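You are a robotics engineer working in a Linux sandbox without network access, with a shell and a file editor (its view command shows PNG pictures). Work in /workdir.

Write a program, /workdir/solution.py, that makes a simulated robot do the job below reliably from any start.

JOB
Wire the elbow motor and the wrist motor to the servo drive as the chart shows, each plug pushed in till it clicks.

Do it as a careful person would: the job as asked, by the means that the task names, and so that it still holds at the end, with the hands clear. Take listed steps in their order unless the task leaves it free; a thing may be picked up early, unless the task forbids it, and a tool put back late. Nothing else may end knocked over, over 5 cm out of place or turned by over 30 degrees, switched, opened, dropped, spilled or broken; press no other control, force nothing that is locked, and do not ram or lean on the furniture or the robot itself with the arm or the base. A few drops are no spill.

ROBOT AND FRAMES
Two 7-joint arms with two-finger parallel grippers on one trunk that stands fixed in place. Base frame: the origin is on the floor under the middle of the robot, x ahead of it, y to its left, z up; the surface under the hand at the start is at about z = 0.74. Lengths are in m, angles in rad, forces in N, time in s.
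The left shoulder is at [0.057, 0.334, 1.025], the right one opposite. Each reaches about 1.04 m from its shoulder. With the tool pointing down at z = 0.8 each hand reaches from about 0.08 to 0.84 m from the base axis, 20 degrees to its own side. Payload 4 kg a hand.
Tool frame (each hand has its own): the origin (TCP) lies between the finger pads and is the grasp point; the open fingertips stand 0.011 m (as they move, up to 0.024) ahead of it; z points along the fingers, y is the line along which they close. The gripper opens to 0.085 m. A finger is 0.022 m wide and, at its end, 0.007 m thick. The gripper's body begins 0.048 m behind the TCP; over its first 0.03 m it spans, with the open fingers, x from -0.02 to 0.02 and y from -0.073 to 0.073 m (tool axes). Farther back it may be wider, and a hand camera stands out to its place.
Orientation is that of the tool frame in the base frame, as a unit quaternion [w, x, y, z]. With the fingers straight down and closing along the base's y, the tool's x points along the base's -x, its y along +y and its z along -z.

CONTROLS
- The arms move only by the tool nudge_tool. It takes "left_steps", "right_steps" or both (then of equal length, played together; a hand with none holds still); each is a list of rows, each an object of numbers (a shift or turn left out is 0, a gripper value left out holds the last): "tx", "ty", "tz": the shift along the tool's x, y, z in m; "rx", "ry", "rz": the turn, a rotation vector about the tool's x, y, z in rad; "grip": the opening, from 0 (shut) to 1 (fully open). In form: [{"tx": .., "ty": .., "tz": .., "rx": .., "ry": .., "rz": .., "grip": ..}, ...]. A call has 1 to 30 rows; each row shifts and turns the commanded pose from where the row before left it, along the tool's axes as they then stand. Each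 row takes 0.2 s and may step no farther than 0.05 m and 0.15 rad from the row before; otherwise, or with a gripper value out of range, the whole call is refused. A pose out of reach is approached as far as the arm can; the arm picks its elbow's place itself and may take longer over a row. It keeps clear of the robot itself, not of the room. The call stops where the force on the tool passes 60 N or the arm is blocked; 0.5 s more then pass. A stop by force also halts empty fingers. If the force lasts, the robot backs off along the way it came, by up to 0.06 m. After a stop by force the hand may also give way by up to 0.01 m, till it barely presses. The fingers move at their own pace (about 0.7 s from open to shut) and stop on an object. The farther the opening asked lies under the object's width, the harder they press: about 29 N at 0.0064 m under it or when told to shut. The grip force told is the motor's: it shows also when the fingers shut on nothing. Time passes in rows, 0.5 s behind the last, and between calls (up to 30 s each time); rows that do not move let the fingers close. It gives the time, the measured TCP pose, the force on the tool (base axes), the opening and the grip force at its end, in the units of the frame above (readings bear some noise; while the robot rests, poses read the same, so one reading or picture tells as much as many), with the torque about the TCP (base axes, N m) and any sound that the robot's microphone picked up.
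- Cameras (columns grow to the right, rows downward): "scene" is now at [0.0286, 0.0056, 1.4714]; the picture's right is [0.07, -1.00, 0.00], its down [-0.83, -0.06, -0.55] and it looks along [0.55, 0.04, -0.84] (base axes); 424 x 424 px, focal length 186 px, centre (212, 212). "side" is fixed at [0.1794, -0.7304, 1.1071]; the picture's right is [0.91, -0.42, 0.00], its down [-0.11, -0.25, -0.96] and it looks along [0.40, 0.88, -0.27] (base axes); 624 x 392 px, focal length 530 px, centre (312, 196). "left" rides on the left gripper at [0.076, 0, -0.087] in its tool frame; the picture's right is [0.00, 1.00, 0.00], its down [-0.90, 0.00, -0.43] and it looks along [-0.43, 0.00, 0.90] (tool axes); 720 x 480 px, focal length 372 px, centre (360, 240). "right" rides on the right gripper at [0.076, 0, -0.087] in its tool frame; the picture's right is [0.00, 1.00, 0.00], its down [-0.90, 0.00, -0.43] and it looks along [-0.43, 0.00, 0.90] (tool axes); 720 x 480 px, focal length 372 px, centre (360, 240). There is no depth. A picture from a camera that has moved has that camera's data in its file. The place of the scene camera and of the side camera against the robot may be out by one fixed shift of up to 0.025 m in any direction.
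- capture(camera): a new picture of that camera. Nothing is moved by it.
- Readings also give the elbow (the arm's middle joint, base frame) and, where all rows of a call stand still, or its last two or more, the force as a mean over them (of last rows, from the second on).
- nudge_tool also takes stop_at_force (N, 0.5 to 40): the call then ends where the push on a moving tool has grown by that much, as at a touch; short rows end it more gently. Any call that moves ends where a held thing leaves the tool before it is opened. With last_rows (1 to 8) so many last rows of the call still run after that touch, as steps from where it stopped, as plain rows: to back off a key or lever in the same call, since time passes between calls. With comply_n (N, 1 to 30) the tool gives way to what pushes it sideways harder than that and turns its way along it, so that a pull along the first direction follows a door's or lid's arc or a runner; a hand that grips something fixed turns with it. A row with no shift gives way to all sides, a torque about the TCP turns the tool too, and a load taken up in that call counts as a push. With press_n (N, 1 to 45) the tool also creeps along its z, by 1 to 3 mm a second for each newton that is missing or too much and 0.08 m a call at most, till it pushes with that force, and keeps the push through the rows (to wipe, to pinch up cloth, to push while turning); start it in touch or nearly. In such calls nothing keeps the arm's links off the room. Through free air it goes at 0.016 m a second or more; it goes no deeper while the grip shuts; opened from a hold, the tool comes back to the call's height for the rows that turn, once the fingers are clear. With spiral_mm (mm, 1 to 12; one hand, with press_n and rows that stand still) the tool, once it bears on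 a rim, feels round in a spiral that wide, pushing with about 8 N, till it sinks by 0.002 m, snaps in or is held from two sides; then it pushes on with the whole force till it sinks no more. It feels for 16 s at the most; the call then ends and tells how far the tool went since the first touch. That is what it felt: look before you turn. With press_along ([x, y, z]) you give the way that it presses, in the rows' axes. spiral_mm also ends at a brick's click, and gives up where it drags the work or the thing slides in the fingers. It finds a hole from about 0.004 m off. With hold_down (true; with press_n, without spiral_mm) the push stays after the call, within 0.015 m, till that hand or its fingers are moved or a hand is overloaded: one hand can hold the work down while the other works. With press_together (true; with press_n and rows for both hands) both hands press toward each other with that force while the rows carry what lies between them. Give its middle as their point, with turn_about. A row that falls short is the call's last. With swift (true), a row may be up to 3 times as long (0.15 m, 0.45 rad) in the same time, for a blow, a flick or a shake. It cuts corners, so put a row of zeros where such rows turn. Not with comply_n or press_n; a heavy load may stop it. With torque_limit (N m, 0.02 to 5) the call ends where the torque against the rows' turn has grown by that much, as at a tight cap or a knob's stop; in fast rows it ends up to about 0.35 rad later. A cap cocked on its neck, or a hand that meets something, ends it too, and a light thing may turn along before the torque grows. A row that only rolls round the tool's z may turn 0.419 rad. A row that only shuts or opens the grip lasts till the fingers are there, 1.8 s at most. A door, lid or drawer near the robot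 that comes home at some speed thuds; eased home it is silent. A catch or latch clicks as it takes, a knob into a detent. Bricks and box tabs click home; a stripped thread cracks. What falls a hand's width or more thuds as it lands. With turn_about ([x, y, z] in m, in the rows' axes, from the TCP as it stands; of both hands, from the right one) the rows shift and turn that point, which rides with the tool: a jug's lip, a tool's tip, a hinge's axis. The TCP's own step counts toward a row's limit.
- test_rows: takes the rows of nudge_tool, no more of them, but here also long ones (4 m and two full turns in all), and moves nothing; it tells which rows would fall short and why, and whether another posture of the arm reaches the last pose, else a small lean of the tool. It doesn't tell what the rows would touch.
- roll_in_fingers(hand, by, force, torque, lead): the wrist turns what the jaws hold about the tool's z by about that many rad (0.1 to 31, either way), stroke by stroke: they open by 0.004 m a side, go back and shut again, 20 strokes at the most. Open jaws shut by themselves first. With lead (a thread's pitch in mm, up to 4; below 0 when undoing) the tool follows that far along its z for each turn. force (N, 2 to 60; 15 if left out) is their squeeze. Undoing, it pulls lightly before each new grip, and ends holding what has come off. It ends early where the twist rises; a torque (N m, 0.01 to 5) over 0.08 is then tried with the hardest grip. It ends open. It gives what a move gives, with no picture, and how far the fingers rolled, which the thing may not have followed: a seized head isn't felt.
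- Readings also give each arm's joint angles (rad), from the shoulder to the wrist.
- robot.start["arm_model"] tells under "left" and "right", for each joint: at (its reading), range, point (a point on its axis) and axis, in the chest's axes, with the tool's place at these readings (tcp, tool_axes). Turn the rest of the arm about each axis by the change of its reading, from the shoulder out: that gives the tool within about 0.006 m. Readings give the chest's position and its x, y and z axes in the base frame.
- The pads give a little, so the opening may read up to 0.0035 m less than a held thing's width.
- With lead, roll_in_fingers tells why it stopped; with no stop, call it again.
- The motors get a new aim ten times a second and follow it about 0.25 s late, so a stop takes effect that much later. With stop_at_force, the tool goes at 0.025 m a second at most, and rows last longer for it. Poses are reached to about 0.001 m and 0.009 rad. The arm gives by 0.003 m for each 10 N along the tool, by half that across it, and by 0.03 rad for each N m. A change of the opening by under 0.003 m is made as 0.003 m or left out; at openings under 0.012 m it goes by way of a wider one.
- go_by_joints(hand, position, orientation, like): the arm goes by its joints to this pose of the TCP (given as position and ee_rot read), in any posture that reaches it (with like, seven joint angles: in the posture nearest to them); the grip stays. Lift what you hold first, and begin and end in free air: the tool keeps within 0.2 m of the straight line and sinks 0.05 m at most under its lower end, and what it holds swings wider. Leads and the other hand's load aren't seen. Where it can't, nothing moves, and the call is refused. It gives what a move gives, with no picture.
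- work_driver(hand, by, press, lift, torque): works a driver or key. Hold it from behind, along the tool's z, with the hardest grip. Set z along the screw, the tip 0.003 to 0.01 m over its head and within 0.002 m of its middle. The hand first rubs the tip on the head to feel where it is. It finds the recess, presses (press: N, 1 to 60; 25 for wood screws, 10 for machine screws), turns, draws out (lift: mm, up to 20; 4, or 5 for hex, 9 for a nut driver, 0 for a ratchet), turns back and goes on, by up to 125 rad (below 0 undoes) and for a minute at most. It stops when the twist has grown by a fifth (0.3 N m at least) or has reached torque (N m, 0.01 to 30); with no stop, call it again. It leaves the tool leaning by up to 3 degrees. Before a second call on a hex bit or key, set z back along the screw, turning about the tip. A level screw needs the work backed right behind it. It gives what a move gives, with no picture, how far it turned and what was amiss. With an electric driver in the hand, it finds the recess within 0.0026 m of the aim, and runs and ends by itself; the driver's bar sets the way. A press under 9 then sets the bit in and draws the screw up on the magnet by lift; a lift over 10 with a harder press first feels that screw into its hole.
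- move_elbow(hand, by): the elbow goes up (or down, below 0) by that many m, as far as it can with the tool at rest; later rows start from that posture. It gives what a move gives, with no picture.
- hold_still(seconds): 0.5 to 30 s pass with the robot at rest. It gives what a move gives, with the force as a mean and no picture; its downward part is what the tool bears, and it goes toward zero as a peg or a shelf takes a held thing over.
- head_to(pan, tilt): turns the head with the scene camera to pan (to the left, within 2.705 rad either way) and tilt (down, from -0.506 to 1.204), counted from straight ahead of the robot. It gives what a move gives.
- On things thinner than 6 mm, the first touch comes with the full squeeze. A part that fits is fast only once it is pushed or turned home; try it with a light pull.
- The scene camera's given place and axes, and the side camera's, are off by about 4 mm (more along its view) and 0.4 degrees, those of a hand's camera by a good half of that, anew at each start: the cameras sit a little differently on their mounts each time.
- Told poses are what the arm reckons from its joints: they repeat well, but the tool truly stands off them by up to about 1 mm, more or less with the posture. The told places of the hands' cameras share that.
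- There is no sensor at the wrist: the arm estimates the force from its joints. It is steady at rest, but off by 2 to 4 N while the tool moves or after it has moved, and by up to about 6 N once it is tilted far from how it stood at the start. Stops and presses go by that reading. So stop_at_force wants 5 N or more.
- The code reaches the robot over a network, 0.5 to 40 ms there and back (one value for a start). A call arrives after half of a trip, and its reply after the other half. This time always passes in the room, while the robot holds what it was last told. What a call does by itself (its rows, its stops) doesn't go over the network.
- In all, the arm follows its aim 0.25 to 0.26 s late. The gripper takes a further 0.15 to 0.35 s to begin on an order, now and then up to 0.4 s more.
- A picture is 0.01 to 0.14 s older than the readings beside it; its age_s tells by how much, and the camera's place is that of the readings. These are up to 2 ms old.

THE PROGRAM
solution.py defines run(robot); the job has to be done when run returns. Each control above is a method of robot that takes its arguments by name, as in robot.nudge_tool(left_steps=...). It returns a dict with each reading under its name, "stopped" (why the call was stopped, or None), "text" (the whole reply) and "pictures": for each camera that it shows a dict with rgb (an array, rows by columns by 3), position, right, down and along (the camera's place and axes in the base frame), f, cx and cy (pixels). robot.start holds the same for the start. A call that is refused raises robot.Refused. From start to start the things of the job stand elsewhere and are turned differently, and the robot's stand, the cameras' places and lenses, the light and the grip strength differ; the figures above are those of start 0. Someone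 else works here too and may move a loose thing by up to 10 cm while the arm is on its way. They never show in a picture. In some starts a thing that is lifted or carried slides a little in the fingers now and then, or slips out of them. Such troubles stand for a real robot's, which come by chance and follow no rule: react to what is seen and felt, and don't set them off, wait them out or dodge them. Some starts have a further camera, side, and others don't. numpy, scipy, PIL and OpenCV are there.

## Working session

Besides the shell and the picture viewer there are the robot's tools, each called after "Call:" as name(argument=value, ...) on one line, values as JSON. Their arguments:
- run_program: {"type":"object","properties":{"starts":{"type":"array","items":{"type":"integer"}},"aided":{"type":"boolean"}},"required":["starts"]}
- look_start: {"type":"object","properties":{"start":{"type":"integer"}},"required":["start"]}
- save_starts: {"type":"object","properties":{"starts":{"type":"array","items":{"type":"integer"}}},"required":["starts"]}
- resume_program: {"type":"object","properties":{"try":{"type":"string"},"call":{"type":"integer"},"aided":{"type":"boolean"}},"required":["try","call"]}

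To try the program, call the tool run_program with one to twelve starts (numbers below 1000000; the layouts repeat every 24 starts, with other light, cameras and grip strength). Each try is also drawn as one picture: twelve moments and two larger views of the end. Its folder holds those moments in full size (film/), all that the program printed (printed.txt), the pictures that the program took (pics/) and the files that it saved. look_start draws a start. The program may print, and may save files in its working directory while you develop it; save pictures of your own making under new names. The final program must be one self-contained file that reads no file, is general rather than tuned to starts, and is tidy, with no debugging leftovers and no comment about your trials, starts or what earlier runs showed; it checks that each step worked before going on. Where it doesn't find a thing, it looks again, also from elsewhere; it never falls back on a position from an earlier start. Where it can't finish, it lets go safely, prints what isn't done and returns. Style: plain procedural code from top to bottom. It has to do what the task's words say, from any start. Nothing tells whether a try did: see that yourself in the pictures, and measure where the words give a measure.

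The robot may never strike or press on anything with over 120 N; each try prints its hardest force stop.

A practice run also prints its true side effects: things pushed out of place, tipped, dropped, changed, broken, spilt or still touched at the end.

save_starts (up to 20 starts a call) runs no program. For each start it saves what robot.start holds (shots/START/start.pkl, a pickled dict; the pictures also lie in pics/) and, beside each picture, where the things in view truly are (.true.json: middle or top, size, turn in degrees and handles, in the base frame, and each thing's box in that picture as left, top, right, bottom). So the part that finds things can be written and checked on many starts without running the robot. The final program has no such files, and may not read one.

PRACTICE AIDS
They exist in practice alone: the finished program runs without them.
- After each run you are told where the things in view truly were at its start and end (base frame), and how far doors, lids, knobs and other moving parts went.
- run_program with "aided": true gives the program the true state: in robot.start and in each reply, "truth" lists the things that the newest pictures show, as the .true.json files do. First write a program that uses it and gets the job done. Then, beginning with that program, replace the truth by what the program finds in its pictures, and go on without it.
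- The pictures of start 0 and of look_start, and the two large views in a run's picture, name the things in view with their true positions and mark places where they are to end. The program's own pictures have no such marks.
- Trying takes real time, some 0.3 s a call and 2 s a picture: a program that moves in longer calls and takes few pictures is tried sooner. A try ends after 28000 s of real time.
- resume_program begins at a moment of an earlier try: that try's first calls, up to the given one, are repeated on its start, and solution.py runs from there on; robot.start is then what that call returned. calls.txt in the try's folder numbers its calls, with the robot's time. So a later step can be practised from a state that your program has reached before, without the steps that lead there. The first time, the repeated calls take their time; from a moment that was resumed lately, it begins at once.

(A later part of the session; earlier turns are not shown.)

View /workdir/v/a.png

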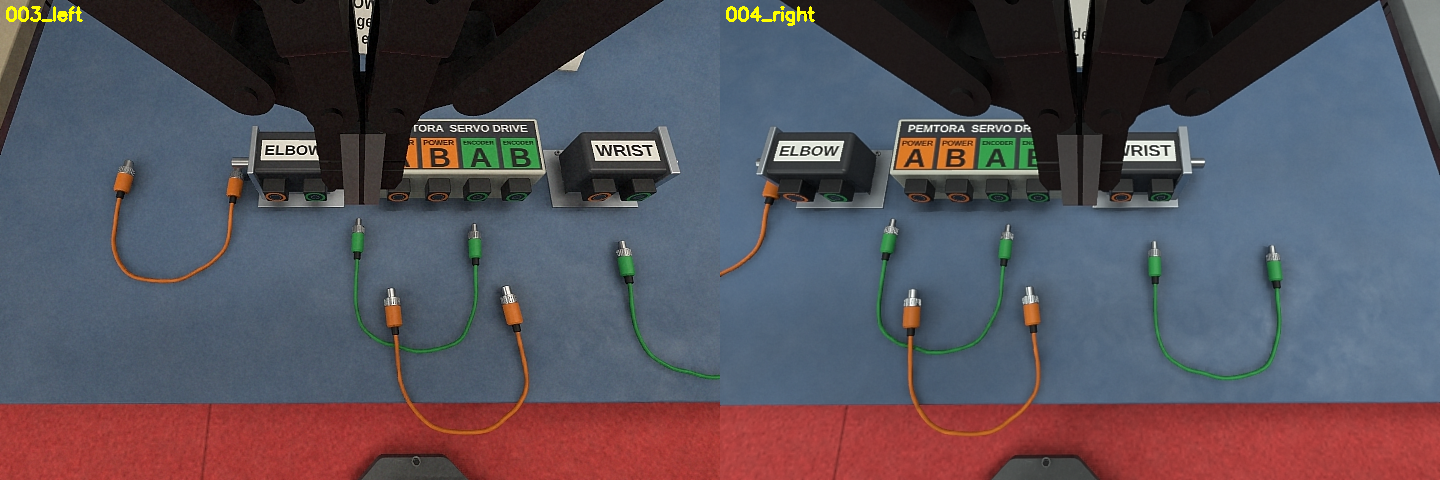

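```bash
cd /workdir && ls && cat src/a_head.py src/b_geom.py
```

```text
base.py
crop.py
lib.py
meas.py
mont.py
mont2.py
pics
rows.json
runs
shots
solution.py
src
start0
t1.py
t2.py
t3.py
t4.py
t5.py
t6.py
t7.py
t8.py
tile.py
v
vis0.py
"""Wire the elbow motor and the wrist motor to the servo drive with four loose leads."""
import itertools

import cv2
import numpy as np
from scipy.optimize import least_squares
from scipy.spatial.transform import Rotation

HANDS = ('left', 'right')
SIDE = {'left': 1, 'right': -1}
UP = np.array([0.0, 0.0, 1.0])
TABLE = 0.74

# The sockets in their row, from left to right, and the pairs that the chart joins.
SOCKET_NAME = ['ELBOW power', 'ELBOW encoder', 'drive POWER A', 'drive POWER B',
               'drive ENCODER A', 'drive ENCODER B', 'WRIST power', 'WRIST encoder']
SOCKET_COLOUR = ['orange', 'green', 'orange', 'orange', 'green', 'green', 'orange', 'green']
SOCKET_Y = np.array([0.230, 0.180, 0.075, 0.025, -0.025, -0.075, -0.180, -0.230])
CHART = [(0, 2), (1, 4), (3, 6), (5, 7)]
SOCKET_HEIGHT = 0.050
RING_INNER, RING_OUTER = 0.0093, 0.0126

# A plug along its axis, counted from the middle of its coloured body.
BODY_RADIUS = {'orange': 0.0095, 'green': 0.008}
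COLLAR_RADIUS = {'orange': 0.00985, 'green': 0.00835}
NOSE_RADIUS = {'orange': 0.005, 'green': 0.0035}
BOOT_END, BODY_REAR, BODY_FRONT, COLLAR_FRONT, NOSE_TIP = -0.0225, -0.0125, 0.0125, 0.023, 0.0355
BOOT_RADIUS, CHAMFER, CORD_RADIUS, CORD_LENGTH = 0.0045, 0.0021, 0.00225, 0.32

# Edges of an open finger's pad, in tool axes: from, to, and the way in which it gets darker.
PAD_EDGES = [((0.011, 0.0440, -0.024), (0.011, 0.0440, 0.004), (0, -1, 0)),
             ((0.011, 0.0492, -0.024), (0.011, 0.0492, -0.004), (0, 1, 0)),
             ((0.011, 0.0450, -0.0265), (0.011, 0.0482, -0.0265), (0, 0, -1)),
             ((-0.011, 0.0427, -0.012), (-0.011, 0.0427, 0.004), (0, 1, 0)),
             ((0.007, 0.0425, 0.0105), (-0.007, 0.0425, 0.0105), (0, 1, 0))]


# ---------------------------------------------------------------- geometry and pictures

def unit(v):
    return v / np.maximum(np.linalg.norm(v, axis=-1, keepdims=True), 1e-12)


def wrap(angle):
    return (angle + np.pi) % (2 * np.pi) - np.pi


def about_z(angle):
    c, s = np.cos(angle), np.sin(angle)
    return np.array([[c, -s, 0], [s, c, 0], [0, 0, 1.0]])


def heading(yaw, pitch=0.0):
    return np.array([np.cos(yaw) * np.cos(pitch), np.sin(yaw) * np.cos(pitch), np.sin(pitch)])


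def tool_axes(yaw=0.0, lean=0.0, roll=0.0):
    """Fingers down with the camera behind them; lean tips them forward, roll tips them to the left."""
    return Rotation.from_euler('ZXY', [yaw, roll, -lean]).as_matrix() @ np.diag([-1.0, 1.0, -1.0])


def read_pose(reply, hand):
    w, x, y, z = reply[hand + '_ee_rot']
    return np.array(reply[hand + '_position'], float), Rotation.from_quat([x, y, z, w]).as_matrix()


def make_view(picture, shift=0.0):
    """A camera's data with maps of brightness and of the two lead colours."""
    rgb = cv2.GaussianBlur(picture['rgb'].astype(np.float32), (0, 0), 0.6)
    r, g, b = cv2.split(rgb)
    return {'at': np.array(picture['position'], float) + shift,
            'axes': np.array([picture['right'], picture['down'], picture['along']], float).T,
            'f': picture['f'], 'centre': np.array([picture['cx'] - 0.5, picture['cy'] - 0.5]),
            'light': np.log((r + g + b) / 3 + 15),
            'blue': np.clip((b - r) / (b + 12) / 0.25, 0, 1),
            'green': np.clip((g - np.maximum(r, b)) / (g + 12) / 0.35, 0, 1),
            'orange': np.clip((np.minimum(r - g, g - b) / (r + 12) - 0.04) / 0.2, 0, 1),
            'green edge': (g - (r + b) / 2) / (0.45 * cv2.GaussianBlur(g + 30, (0, 0), 8)),
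            'orange edge': (r - b) / (0.65 * cv2.GaussianBlur(r + 30, (0, 0), 8))}


def project(view, points):
    q = (points - view['at']) @ view['axes']
    return view['centre'] + view['f'] * q[..., :2] / np.maximum(q[..., 2:], 1e-3)


def sample(image, pixels, outside=0.0):
    flat = np.asarray(pixels, np.float32).reshape(-1, 2)
    padded = np.vstack([flat, np.zeros((-len(flat) % 512, 2), np.float32)]).reshape(-1, 512, 2)
    values = cv2.remap(image, padded, None, cv2.INTER_LINEAR, borderValue=outside)
    return values.ravel()[:len(flat)].reshape(pixels.shape[:-1])


def look_up(view, name, points):
    return sample(view[name], project(view, points))


def in_picture(view, points, margin=3):
    pixels = project(view, points)
    return np.all((pixels > margin) & (pixels < 2 * view['centre'] - margin), axis=-1)


def find_edges(image, pixels, normals, reach, least):
    """Offsets along the normals at which the image falls most steeply, and which of them are true edges."""
    steps = np.arange(-reach - 1.0, reach + 1.01, 0.5)
    profile = sample(image, pixels[:, None] + steps[:, None] * normals[:, None], np.nan)
    fall = np.nan_to_num(profile[:, :-2] - profile[:, 2:])
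    steps = steps[1:-1]
    best = 1 + np.argmax((fall * np.exp(-0.5 * (steps / (reach + 1)) ** 2))[:, 1:-1], axis=1)
    before, peak, after = (fall[np.arange(len(fall)), best + k] for k in (-1, 0, 1))
    between = np.clip(0.5 * (after - before) / np.maximum(2 * peak - before - after, 1e-6), -1, 1)
    return steps[best] + 0.5 * between, (peak > least) & (np.abs(between) < 1)


def fit_outline(outline, start, spread, reaches, least=0.08):
    """Fit parameters so that a model's outline lies on edges in pictures.

    outline(p) lists (image, place, normals): place(p) gives the outline's pixels, and the image
    falls along the normals. Returns the parameters and the share of the outline that was found.
    """
    start, spread = np.array(start, float), np.array(spread, float)
    found, share = start.copy(), 0.0
    for reach in reaches:
        parts = []
        for image, place, normals in outline(found):
            if len(normals):
                pixels = place(found)
                offsets, good = find_edges(image, pixels, normals, reach, least)
                parts.append((place, pixels + offsets[:, None] * normals, normals, good))
        if not any(good.any() for *_, good in parts):
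            return found, 0.0

        def misses(p):
            return np.concatenate([((place(p) - edge) * normals).sum(1)[good]
                                   for place, edge, normals, good in parts])

        def residuals(u):
            miss, scale = misses(start + u * spread), 0.3 + 0.1 * reach
            return np.concatenate([np.sign(miss) * scale * np.sqrt(np.log1p((miss / scale) ** 2)), u])

        found = start + spread * least_squares(residuals, (found - start) / spread, max_nfev=25).x
        share = np.sum(np.abs(misses(found)) < 1.0) / sum(len(good) for *_, good in parts)
    return found, share


def outline_normals(view, points, tangents, outward):
    """Normals in the picture to a curve with these tangents, on the side that outward points to."""
    pixels = project(view, points)
    along = unit(project(view, points + 1e-4 * tangents) - pixels)
    normals = np.stack([along[:, 1], -along[:, 0]], 1)
    return normals * np.sign((normals * (project(view, points + 1e-4 * outward) - pixels)).sum(1))[:, None]
```

```bash
cd /workdir && cat src/c_row.py src/d_plug.py
```

```text
# ---------------------------------------------------------------- hand cameras and the row of sockets

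def camera_error(picture, position, axes):
    """The shift, in tool axes, that puts the open finger pads where the picture shows them."""
    points, tangents, outward = [], [], []
    for side, (first, last, darker) in itertools.product((1, -1), PAD_EDGES):
        for point in np.linspace(first, last, 12):
            points.append(point * [1, side, 1])
            tangents.append(unit(np.subtract(last, first)) * [1, side, 1])
            outward.append(np.multiply(darker, [1, side, 1]))
    view = make_view(picture)
    view['at'], view['axes'] = (view['at'] - position) @ axes, axes.T @ view['axes']
    points = np.array(points)
    normals = outline_normals(view, points, np.array(tangents), np.array(outward))
    span = np.arange(-0.0096, 0.0097, 0.0006)
    shifts = np.stack(np.meshgrid(span, span, span), -1).reshape(-1, 3)
    pixels = project(view, points - shifts[:, None])
    contrast = sample(view['light'], pixels - 1.5 * normals) - sample(view['light'], pixels + 1.5 * normals)
    rough = shifts[np.clip(contrast, -0.3, 0.3).mean(1).argmax()]
    return fit_outline(lambda _: [(view['light'], lambda p: project(view, points - p), normals)],
                       rough, [0.01] * 3, (3, 2, 1.5), least=0.03)


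def from_row(row, points):
    """A row is (x, y, z, yaw) of the middle between its sockets; its own x points into them."""
    return row[:3] + np.asarray(points) @ about_z(row[3]).T


def to_row(row, points):
    return (np.asarray(points) - row[:3]) @ about_z(row[3])


def socket_at(row, socket):
    return from_row(row, [0, SOCKET_Y[socket], 0])


def circle(count):
    angles = (np.arange(count) + 0.5) * 2 * np.pi / count
    return np.stack([0 * angles, np.cos(angles), np.sin(angles)], 1)


def find_label(views):
    """A rough row, from the orange and green fields on top of the drive, and how well they match."""
    x, y = np.meshgrid(np.arange(0.3, 0.95, 0.004), np.arange(-0.45, 0.45, 0.004), indexing='ij')
    plane = np.stack([x, y, np.full_like(x, TABLE + 0.076)], -1)
    best = (0.0, None)
    for view in views:
        halves = []
        for colour, shift in (('orange', -12), ('green', 12)):
            seen = look_up(view, colour, plane)
            halves.append(np.roll(cv2.blur(seen, (23, 9)) - cv2.blur(seen, (41, 31)), shift, axis=1))
        score = np.minimum(*halves)
        at = np.unravel_index(score.argmax(), score.shape)
        if score[at] > best[0]:
            best = (score[at], np.array([x[at] - 0.047, y[at], TABLE + SOCKET_HEIGHT, 0.0]))
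    return best[1], best[0]


def search_rings(view, rough):
    """The row near a rough one whose coloured rings match the picture best."""
    span = np.arange(-0.036, 0.0361, 0.002)
    places = rough[:3] + np.stack(np.meshgrid(span, span, [0.0]), -1).reshape(-1, 3)
    probes = np.vstack([circle(8) * (RING_INNER + RING_OUTER) / 2, circle(4) * 0.005, circle(4) * 0.02])
    best = (-np.inf, rough)
    for yaw in rough[3] + np.arange(-0.2, 0.201, 0.025):
        score = 0.0
        for colour, y in zip(SOCKET_COLOUR, SOCKET_Y):
            seen = look_up(view, colour, places[:, None] + (probes + [0, y, 0]) @ about_z(yaw).T)
            score = score + np.maximum(seen[:, :8].mean(1) - 1.5 * seen[:, 8:].mean(1), 0)
        if score.max() > best[0]:
            best = (score.max(), np.append(places[score.argmax()], yaw))
    return best[1]


def fit_rings(views, row, sockets, spread, reaches):
    """Refine a row on the inner and outer edges of these sockets' rings."""
    radial = circle(32)
    outward = np.vstack([radial, -radial])
    ring = np.vstack([radial * RING_OUTER, radial * RING_INNER])

    def outline(now):
        parts, turn = [], about_z(now[3]).T
        for view, socket in itertools.product(views, sockets):
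            if in_picture(view, socket_at(now, socket), 20):
                points = ring + [0, SOCKET_Y[socket], 0]
                normals = outline_normals(view, from_row(now, points),
                                          np.cross(outward, [1, 0, 0]) @ turn, outward @ turn)
                parts.append((view[SOCKET_COLOUR[socket] + ' edge'],
                              lambda p, view=view, points=points: project(view, from_row(p, points)), normals))
        return parts

    return fit_outline(outline, row, spread, reaches)


# ---------------------------------------------------------------- plugs and cords

def plug_axis(pose):
    """A plug's pose is (x, y, z, yaw, pitch) of its body's middle; the axis points to its nose."""
    return heading(pose[3], pose[4])


def along_plug(pose, distance):
    return pose[:3] + np.multiply.outer(distance, plug_axis(pose))


def plug_profile(colour):
    """The corners (distance along the axis, radius) of a plug's side view, from the boot to the nose."""
    body, collar, nose = BODY_RADIUS[colour], COLLAR_RADIUS[colour], NOSE_RADIUS[colour]
    return np.array([(BOOT_END, BOOT_RADIUS - 0.001), (BOOT_END + 0.002, BOOT_RADIUS), (BODY_REAR - 1e-6, BOOT_RADIUS),
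                     (BODY_REAR, body - CHAMFER), (BODY_REAR + CHAMFER, body), (BODY_FRONT, body),
                     (BODY_FRONT + 0.0005, collar), (COLLAR_FRONT - 0.0005, collar), (COLLAR_FRONT, nose),
                     (NOSE_TIP - 0.001, nose), (NOSE_TIP, nose - 0.001)])


def part_shown(view, colour, pose, pixels):
    """What the rays through these pixels meet first: 0 nothing, 1 the boot, 2 the body, 3 metal."""
    rays = unit(np.c_[(pixels - view['centre']) / view['f'], np.ones(len(pixels))] @ view['axes'].T)
    eye, axis = view['at'] - pose[:3], plug_axis(pose)
    depths = np.linalg.norm(eye) + np.arange(-0.035, 0.035, 0.0002)
    s = eye @ axis + np.outer(rays @ axis, depths)
    squared = eye @ eye + np.outer(2 * rays @ eye, depths) + depths ** 2 - s ** 2
    inside = squared < np.interp(s, *plug_profile(colour).T, 0, 0) ** 2
    first = s[np.arange(len(s)), inside.argmax(1)]
    return np.where(inside.any(1), 1 + (first >= BODY_REAR) + (first > BODY_FRONT), 0)


def plug_points(view, colour, pose):
    """Points on a plug's rims and on its flanks as the camera sees them, with their tangents."""
    left = heading(pose[3] + np.pi / 2)
    axes = np.array([plug_axis(pose), left, np.cross(plug_axis(pose), left)])
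    profile, rim = plug_profile(colour), circle(36)
    rims = (rim * profile[:, 1, None, None] + profile[:, 0, None, None] * [1, 0, 0]).reshape(-1, 3)
    flank = np.vstack([np.linspace(profile[k], profile[k + 1], count + 2)[1:-1]
                       for k, count in ((1, 8), (4, 20), (6, 8), (8, 6))])
    eye = (axes @ (view['at'] - pose[:3]))[1:]
    flanks = []
    for side in (1, -1):
        angles = np.arctan2(eye[1], eye[0]) + side * np.arccos(np.minimum(flank[:, 1] / np.hypot(*eye), 1))
        flanks.append(np.c_[flank[:, 0], flank[:, 1] * np.cos(angles), flank[:, 1] * np.sin(angles)])
    tangents = np.vstack([np.tile(rim[:, [0, 2, 1]] * [0, 1, -1], (len(profile), 1)),
                          np.tile([1, 0, 0], (2 * len(flank), 1))])
    return pose[:3] + np.vstack([rims] + flanks) @ axes, tangents @ axes


def plug_outline(view, colour, pose, whole):
    """The outline of a plug's coloured body, or of the whole plug, as fit_outline wants it."""
    points, tangents = plug_points(view, colour, pose)
    pixels = project(view, points)
    along = unit(project(view, points + 1e-4 * tangents) - pixels)
    normals = np.stack([along[:, 1], -along[:, 0]], 1)
    gap = 0.00012 * view['f'] / np.linalg.norm(pose[:3] - view['at'])
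    behind, ahead = (part_shown(view, colour, pose, pixels + k * gap * normals) for k in (-1, 1))
    seen = (behind != ahead) & in_picture(view, points) & ((points - pose[:3]) @ plug_axis(pose) > BOOT_END + 0.0025)
    body = (behind == 2) | (ahead == 2)
    groups = [(colour + ' edge', seen & body, behind == 2),
              ('light', seen & ~body, (behind == 3) | (ahead == 1))]
    return [(view[name], lambda p, keep=keep: project(view, plug_points(view, colour, p)[0][keep]),
             (normals * np.where(falls, 1, -1)[:, None])[keep]) for name, keep, falls in groups[:1 + whole]]


def fit_plug(views, colour, pose, spread, reaches, whole=False):
    return fit_outline(lambda now: [part for view in views for part in plug_outline(view, colour, now, whole)],
                       pose, spread, reaches)


def plug_likeness(view, colour, middles, axes):
    """How much the picture looks like a plug at each of these middles with each of these axes."""
    middles, axes = np.broadcast_arrays(middles, axes)
    across = unit(np.cross(axes, middles - view['at']))
    radius = BODY_RADIUS[colour]

    def mean(name, stations, widths):
        probes = np.array(list(itertools.product(stations, widths)))
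        points = (middles[..., None, :] + probes[:, :1] * axes[..., None, :] + probes[:, 1:] * across[..., None, :])
        return look_up(view, name, points).mean(-1)

    inner, outer = (-0.7 * radius, 0, 0.7 * radius), (-radius - 0.003, radius + 0.003)
    body = mean(colour, (-0.010, -0.004, 0.003, 0.009), inner)
    beside = mean(colour, (-0.009, 0, 0.009), outer)
    collar = mean(colour, (0.020, 0.024, 0.03), inner)
    shoulders = mean(colour, (-0.022, -0.028), (-0.8 * radius, 0.8 * radius))
    cord = mean(colour, (-0.028, -0.031, -0.035), (0,))
    sheen = np.clip(mean('light', (0.020, 0.023, 0.029), (0,)) - mean('light', (-0.019, -0.021), (0,)), -0.5, 0.5)
    return body - 0.6 * beside - 0.6 * collar - 0.4 * shoulders + 0.3 * cord + 0.4 * sheen


def detect_plugs(view, row, colour, middle, half, height=0.0):
    """Poses of the plugs of a colour that lie in a rectangle of the row's frame, the clearest first."""
    xs, ys = (np.arange(m - h, m + h, 0.0015) for m, h in zip(middle, half))
    local = np.stack(np.meshgrid(xs, ys, [0.0], indexing='ij'), -1)[:, :, 0]
    plane = from_row(row, local)
    plane[..., 2] = TABLE + BODY_RADIUS[colour] + height
    thick = cv2.blur(look_up(view, colour, plane), (7, 7)) > 0.7
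    thick &= (local[..., 0] < 0.015) | (np.abs(local[..., 1]) > 0.25)
    middles = plane[thick][:6000]
    if not len(middles):
        return []
    yaws = np.arange(0, 2 * np.pi, np.pi / 18)
    scores = np.array([plug_likeness(view, colour, middles, heading(yaw)) for yaw in yaws])
    best, poses = scores.max(0), []
    while best.max() > 0.8:
        k = best.argmax()
        poses.append(np.array([*middles[k], wrap(yaws[scores[:, k].argmax()]), 0.0]))
        gaps = np.linalg.norm(middles[:, None] - along_plug(poses[-1], np.linspace(-0.008, 0.008, 5)), axis=-1)
        best[gaps.min(1) < 0.0125] = 0
    return poses


def trace_cord(view, colour, start, ends):
    """Follow the cord from one plug's boot. Gives (cost, path) for each of the other plugs that it may reach."""
    step, width = 0.005, 400
    turns = np.radians([0, 5, -5, 11, -11, 19, -19, 30, -30])

    def on_table(points):
        rays = points - view['at']
        return view['at'] + rays * (TABLE + 2 * CORD_RADIUS - view['at'][2]) / rays[..., 2:]

    def boot(pose):
        end, behind = on_table(along_plug(pose, np.array([BOOT_END, BOOT_END - 0.01])))
        return end, np.arctan2(*(behind - end)[1::-1])

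    other = 'green' if colour == 'orange' else 'orange'
    goals = [boot(pose) for pose in ends]
    point, angle = boot(start)
    paths, angles, costs = point[None, None], np.array([angle]), np.zeros(1)
    arrivals = [(np.inf, None)] * len(ends)
    for count in range(1, int(1.4 * CORD_LENGTH / step)):
        parents = np.repeat(np.arange(len(angles)), len(turns))
        bends = np.tile(turns, len(angles))
        angles = angles[parents] + bends
        ahead = np.stack([np.cos(angles), np.sin(angles), 0 * angles], 1)
        points = paths[parents, -1] + step * ahead
        seen = look_up(view, colour, points) + look_up(view, colour, points - 0.5 * step * ahead)
        hidden = np.maximum(look_up(view, other, points), 1 - look_up(view, 'blue', points))
        costs = costs[parents] + np.maximum(1 - seen / 1.5, 0) * (1 - 0.6 * hidden) + 2.0 * bends ** 2
        order = np.argsort(costs)
        cells = np.c_[points[order, :2] / 0.0012, angles[order] / 0.08].round().astype(np.int64)
        keep = order[np.sort(np.unique(cells @ [1 << 40, 1 << 20, 1], return_index=True)[1])[:width]]
        paths = np.concatenate([paths[parents[keep]], points[keep, None]], 1)
        angles, costs = angles[keep], costs[keep]
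        for k, (goal, goal_angle) in enumerate(goals):
            total = (costs + (np.linalg.norm(paths[:, -1] - goal, axis=1) / 0.005) ** 2
                     + 3 * wrap(angles - goal_angle - np.pi) ** 2 + ((count * step - CORD_LENGTH) / 0.05) ** 2)
            if total.min() < arrivals[k][0]:
                arrivals[k] = (total.min(), paths[total.argmin()])
    return arrivals
```

```bash
cd /workdir && cat base.py lib.py tile.py crop.py; cat t5.py; cat t7.py; ls runs runs/*; cat solution.py | tail -60
```

```text
import numpy as np, cv2, pickle
from scipy.spatial.transform import Rotation as Rot

def pose(r,h):
    w,x,y,z=r[h+'_ee_rot']
    return np.array(r[h+'_position'],float), Rot.from_quat([x,y,z,w]).as_matrix()
def down(yaw=0.,lean=0.):
    return Rot.from_euler('z',yaw).as_matrix()@Rot.from_euler('y',-lean).as_matrix()@np.diag([-1.,1,-1])
def rows_to(p,R,p1,R1,step=0.04,turn=0.12,grip=None):
    rv=Rot.from_matrix(R.T@R1).as_rotvec()
    n=max(1,int(np.ceil(max(np.linalg.norm(p1-p)/step,np.linalg.norm(rv)/turn))))
    out=[]
    for i in range(n):
        t=R.T@(p1-p)/n
        row=dict(zip(['tx','ty','tz','rx','ry','rz'],map(float,[*t,*(rv/n)])))
        if grip is not None: row['grip']=grip
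        out.append(row)
        R=R@Rot.from_rotvec(rv/n).as_matrix()
    return out
class Dev:
    def __init__(s,robot):
        s.robot=robot; s.r=robot.start; s.log=[]
        s.cmd={h:pose(s.r,h) for h in ('left','right')}
    def show(s,h,tag=''):
        r=s.r
        extra=[l for l in r['text'].split('\n') if not l.startswith(('left','right','chest','head','t:'))]
        print(tag,r['t'],h,r[h+'_position'],'F',r[h+'_wrist_force'],'M',r[h+'_moment'],'w',r[h+'_gripper_width'],r[h+'_grasp_force'],r['stopped'],extra,{k:v for k,v in r.items() if not k.startswith(('left','right','chest','head','t','stopped','pictures'))})
    def go(s,h,p1,R1=None,grip=None,step=0.04,**k):
        p,R=s.cmd[h]; p1=np.array(p1,float)
        if R1 is None: R1=R
        s.r=s.robot.nudge_tool(**{h+'_steps':rows_to(p,R,p1,R1,step=step,grip=grip)},**k)
        s.cmd[h]=(p1,R1) if not s.r['stopped'] else pose(s.r,h)
        p,R=pose(s.r,h)
        s.show(h,f'go err {((p-p1)*1000).round(1)} {Rot.from_matrix(R@R1.T).as_rotvec().round(3)}')
    def grip(s,h,g):
        s.r=s.robot.nudge_tool(**{h+'_steps':[{'grip':g}]}); s.show(h,'grip')
    def cap(s,c):
        q=s.robot.capture(camera=c); s.log.append((s.r,q))
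        if 'truth' in q: print('   truth',[(t['name'][0],t['centre'],t['yaw'],t['tilt']) for t in q['truth'] if 'plug' in t['name']])
        return q
    def save(s): pickle.dump(s.log,open('log.pkl','wb'))
import glob,pickle,json,time,sys
exec(''.join(open(f).read() for f in sorted(glob.glob('/workdir/src/*.py'))))
np.set_printoptions(suppress=True,linewidth=200,precision=4)
def draw_plug(im,v,col,pose,K=1,c=(0,255,255)):
    for u in (np.vstack([o[1](pose) for o in plug_outline(v,col,pose,K>1)])+.5)*K-.5: cv2.circle(im,tuple(np.round(u).astype(int).tolist()),0 if K<3 else 1,c,-1)
    a=np.round((project(v,along_plug(pose,np.array([BODY_FRONT,NOSE_TIP])))+.5)*K-.5).astype(int).tolist()
    cv2.line(im,tuple(a[0]),tuple(a[1]),(255,0,255),1)
def bgr(pic,K=1,g=1): return cv2.resize((255*(pic['rgb'][...,::-1]/255)**g).astype('u1'),None,fx=K,fy=K,interpolation=cv2.INTER_CUBIC)
import sys, numpy as np, cv2
out=sys.argv[1]; nc=int(sys.argv[2]); sc=float(sys.argv[3]); fs=sys.argv[4:]
ims=[]
for f in fs:
    im=cv2.imread(f)
    if ('left' in f.split('/')[-1] or 'right' in f.split('/')[-1]) and im.shape[:2]==(480,720): im=im[::-1,::-1]
    c=np.zeros((480,720,3),'u1'); 
    if im.shape[0]>480 or im.shape[1]>720:
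        k=min(480/im.shape[0],720/im.shape[1]); im=cv2.resize(im,None,fx=k,fy=k,interpolation=cv2.INTER_AREA)
    c[:im.shape[0],:im.shape[1]]=im[:480,:720]
    c=cv2.resize(c,None,fx=sc,fy=sc,interpolation=cv2.INTER_AREA if sc<1 else cv2.INTER_CUBIC)
    cv2.putText(c,f.split('/')[-1][:-4],(5,20),0,0.6,(0,255,255),2); ims.append(c)
while len(ims)%nc: ims.append(ims[0]*0)
cv2.imwrite(out,np.vstack([np.hstack(ims[i:i+nc]) for i in range(0,len(ims),nc)]))
import sys, numpy as np, cv2
out=sys.argv[1]; nc=int(sys.argv[2]); sc=float(sys.argv[3]); x0,y0,x1,y1=map(int,sys.argv[4].split(',')); fs=sys.argv[5:]
ims=[]
for f in fs:
    im=cv2.imread(f)[::-1,::-1][y0:y1,x0:x1]
    im=(255*(im/255.)**0.7).astype('u1')
    c=cv2.resize(im,None,fx=sc,fy=sc,interpolation=cv2.INTER_CUBIC)
    cv2.putText(c,f.split('/')[-1][:-4],(5,20),0,0.6,(0,255,255),2); ims.append(c)
while len(ims)%nc: ims.append(ims[0]*0)
cv2.imwrite(out,np.vstack([np.hstack(ims[i:i+nc]) for i in range(0,len(ims),nc)]))
from lib import *
errs=[]; ims=[]
for s in range(24):
    d=pickle.load(open(f'shots/{s}/start.pkl','rb')); t=time.time()
    T=[x for x in json.load(open(f'shots/{s}/pics/000_scene.true.json'))['things'] if 'plug' in x['name']]
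    rough,_=find_label([make_view(d['pictures']['scene'])])
    for h in HANDS:
        p,R=read_pose(d,h); e,sh=camera_error(d['pictures'][h],p,R); v=make_view(d['pictures'][h],R@e)
        row=search_rings(v,rough); row,sh=fit_rings([v],row,range(8),[.01,.01,.002,.05],(3,2,1.5))
        o=f'{s} {h} {row} {sh:.2f} '; im=bgr(d['pictures'][h]); got=[]
        for col in BODY_RADIUS:
            ps=[]
            for q in detect_plugs(v,row,col,(-0.12,0),(0.25,0.62)):
                lk=plug_likeness(v,col,q[:3],plug_axis(q))
                q,sh=fit_plug([v],col,q,[.005,.005,.002,.2,.03],(3,2)); draw_plug(im,v,col,q); ps.append(q)
                c=along_plug(q,0.0055); k=int(np.argmin([np.linalg.norm(c-x['centre']) for x in T])); got.append(k)
                er=np.r_[(c-T[k]['centre'])*1e3,np.degrees(wrap(q[3]-np.radians(T[k]['yaw']+90))),lk,sh]
                if np.abs(er[:4]).max()>8: o+=f' BAD {col} {q} {er.round(1)}'
                else: errs.append(er)
            for i,q in enumerate(ps):
                A=trace_cord(v,col,q,ps)
                j=int(np.argmin([a[0] for a in A]))
                if A[j][0]<15: cv2.polylines(im,[project(v,A[j][1]).round().astype('i4')],False,(255,255,255),1); o+=f' [{A[j][0]:.1f} {len(A[j][1])*5-5}]'
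        miss=[k for k,x in enumerate(T) if k not in got and in_picture(v,np.array(x['centre']),15)]
        print(o,'missed',miss); ims.append(im[::-1,::-1])
errs=np.array(errs); print(errs.mean(0),errs.std(0),errs.min(0),errs.max(0))
for k,im in enumerate(ims): cv2.imwrite(f'v/d{k//2}{"lr"[k%2]}.png',im)
from lib import *
d=pickle.load(open('shots/0/start.pkl','rb'))
p,R=read_pose(d,'right'); e,sh=camera_error(d['pictures']['right'],p,R)
ims=[]
for run,idx in [('004',[1,2,4,6,7]),('005',[0,3,7]),('006',[0,1,2,11,12])]:
  L=pickle.load(open(f'runs/{run}_start0/log.pkl','rb'))
  for i in idx:
    r,q=L[i]; pic=list(q['pictures'].values())[0]; p,R=read_pose(r,'right'); v=make_view(pic,R@e)
    yaw=np.arctan2(-R[1,0],-R[0,0])
    pose,sh=fit_plug([v],'green',[*(p+R@[0,0,0.017]),yaw,0],[.004,.004,.004,.02,.1],(8,5,3,2)); print("    ",((pose[:3]-p)@R*1e3).round(1),np.degrees(pose[4]).round(1)); pose,sh=fit_plug([v],"green",pose,[.004,.004,.004,.02,.1],(2,2,1.5),True)
    T=[t for t in q['truth'] if 'plug' in t['name']]; c=along_plug(pose,0.0065); t=min(T,key=lambda t:np.linalg.norm(c-t['centre']))
    row,s2=fit_rings([v],np.array([0.625,0.0295,0.7895,0]),[7 if p[1]<-.1 else 5],[.001,.002,.001,1e-5],(5,3,2,2))
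    print(run,i,((pose[:3]-p)@R*1e3).round(1),np.degrees([pose[3]-yaw,pose[4]]).round(1),round(sh,2),'err',((c-t['centre'])*1e3).round(1),t['tilt'],'nose',along_plug(pose,NOSE_TIP),'row',row[:3],round(s2,2))
    im=bgr(pic,3,.7); draw_plug(im,v,'green',pose,3); ims.append(im[::-1,::-1][150:700,930:1160])
ims.append(ims[0]*0)
cv2.imwrite('v/a.png',np.vstack([np.hstack(ims[:7]),np.hstack(ims[7:])]))
runs:
003_start0
004_start0
005_start0
006_start0
007_start10

runs/003_start0:
calls.txt
film
film.png
log.pkl
pics
printed.txt
solution.py

runs/004_start0:
calls.txt
film
film.png
log.pkl
pics
printed.txt
solution.py

runs/005_start0:
calls.txt
film
film.png
log.pkl
pics
printed.txt
solution.py

runs/006_start0:
calls.txt
film
film.png
log.pkl
pics
printed.txt
solution.py

runs/007_start10:
calls.txt
film
film.png
log.pkl
pics
printed.txt
solution.py
from scipy.spatial.transform import Rotation as Rot

def pose(r,h):
    w,x,y,z=r[h+'_ee_rot']
    return np.array(r[h+'_position'],float), Rot.from_quat([x,y,z,w]).as_matrix()
def down(yaw=0.,lean=0.):
    return Rot.from_euler('z',yaw).as_matrix()@Rot.from_euler('y',-lean).as_matrix()@np.diag([-1.,1,-1])
def rows_to(p,R,p1,R1,step=0.04,turn=0.12,grip=None):
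    rv=Rot.from_matrix(R.T@R1).as_rotvec()
    n=max(1,int(np.ceil(max(np.linalg.norm(p1-p)/step,np.linalg.norm(rv)/turn))))
    out=[]
    for i in range(n):
        t=R.T@(p1-p)/n
        row=dict(zip(['tx','ty','tz','rx','ry','rz'],map(float,[*t,*(rv/n)])))
        if grip is not None: row['grip']=grip
        out.append(row)
        R=R@Rot.from_rotvec(rv/n).as_matrix()
    return out
class Dev:
    def __init__(s,robot):
        s.robot=robot; s.r=robot.start; s.log=[]
        s.cmd={h:pose(s.r,h) for h in ('left','right')}
    def show(s,h,tag=''):
        r=s.r
        extra=[l for l in r['text'].split('\n') if not l.startswith(('left','right','chest','head','t:'))]
        print(tag,r['t'],h,r[h+'_position'],'F',r[h+'_wrist_force'],'M',r[h+'_moment'],'w',r[h+'_gripper_width'],r[h+'_grasp_force'],r['stopped'],extra,{k:v for k,v in r.items() if not k.startswith(('left','right','chest','head','t','stopped','pictures'))})
    def go(s,h,p1,R1=None,grip=None,step=0.04,**k):
        p,R=s.cmd[h]; p1=np.array(p1,float)
        if R1 is None: R1=R
        s.r=s.robot.nudge_tool(**{h+'_steps':rows_to(p,R,p1,R1,step=step,grip=grip)},**k)
        s.cmd[h]=(p1,R1) if not s.r['stopped'] else pose(s.r,h)
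        p,R=pose(s.r,h)
        s.show(h,f'go err {((p-p1)*1000).round(1)} {Rot.from_matrix(R@R1.T).as_rotvec().round(3)}')
    def grip(s,h,g):
        s.r=s.robot.nudge_tool(**{h+'_steps':[{'grip':g}]}); s.show(h,'grip')
    def cap(s,c):
        q=s.robot.capture(camera=c); s.log.append((s.r,q))
        if 'truth' in q: print('   truth',[(t['name'][0],t['centre'],t['yaw'],t['tilt']) for t in q['truth'] if 'plug' in t['name']])
        return q
    def save(s): pickle.dump(s.log,open('log.pkl','wb'))
def run(robot):
    d=Dev(robot)
    for h,s in (('left',1),('right',-1)):
        d.go(h,[0.675-0.135,0.03+s*0.125,1.125],down(0,-0.13),grip=0)
    d.cap('left'); d.cap('right')
    d.go('left',[0.35,0.45,1.05],down())
    h='right'
    def test(p1,R1,mid=None):
        p,R=pose(d.r,h); rv=Rot.from_matrix(R.T@R1).as_rotvec()
        if mid is None: rows=rows_to(p,R,np.array(p1),R1,step=9,turn=9)
        else: rows=rows_to(p,R,np.array(p1),mid,step=9,turn=9)+rows_to(np.array(p1),mid,np.array(p1),R1,step=9,turn=9)
        q=robot.test_rows(right_steps=rows); print(p1,{k:v for k,v in q.items() if k!='pictures'})
    for yaw in (0,1.0,1.3,1.6,2.0,2.6,-2.8): print(yaw); test([0.5,-0.1,0.766],down(yaw),down(yaw/2))
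    for y in (0,0.03,0.06,0.1): test([0.65,y,0.807],down())
    test([0.65,0.1,0.807],down(0,0.3))
    d.go(h,[0.5,-0.1,0.9],down(0.8))
    d.go(h,[0.5,-0.1,0.9],down(1.4)); print(d.r['right_joint angles'],d.r['right_elbow'])
    d.go(h,[0.5,-0.1,0.9],down(2.0)); print(d.r['right_joint angles'],d.r['right_elbow'])
    d.go(h,[0.5,-0.1,0.92],down(2.0)); print(d.r['right_joint angles'],d.r['right_elbow'])
    d.save()
```

```bash
cd /workdir && ls runs/007_start10/pics v | head -80; python3 tile.py v/a.png 2 1 runs/007_start10/pics/*left.png runs/007_start10/pics/*right.png; nproc; free -g
```

```text
runs/007_start10/pics:
000_left.json
000_left.png
000_right.json
000_right.png
000_scene.json
000_scene.png
000_side.json
000_side.png
003_left.json
003_left.png
004_right.json
004_right.png

v:
a.png
b.png
c0.png
c1.png
c2.png
c3.png
d0l.png
d0r.png
d10l.png
d10r.png
d11l.png
d11r.png
d12l.png
d12r.png
d13l.png
d13r.png
d14l.png
d14r.png
d15l.png
d15r.png
d16l.png
d16r.png
d17l.png
d17r.png
d18l.png
d18r.png
d19l.png
d19r.png
d1l.png
d1r.png
d20l.png
d20r.png
d21l.png
d21r.png
d22l.png
d22r.png
d23l.png
d23r.png
d2l.png
d2r.png
d3l.png
d3r.png
d4l.png
d4r.png
d5l.png
d5r.png
d6l.png
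d6r.png
d7l.png
d7r.png
d8l.png
d8r.png
d9l.png
d9r.png
m0.png
m1.png
m2.png
m3.png
m4.png
m5.png
m6.png
m7.png
s0.png
s1.png
2
               total        used        free      shared  buff/cache   available
Mem:               3           0           3           0           0           3
Swap:              0           0           0
```

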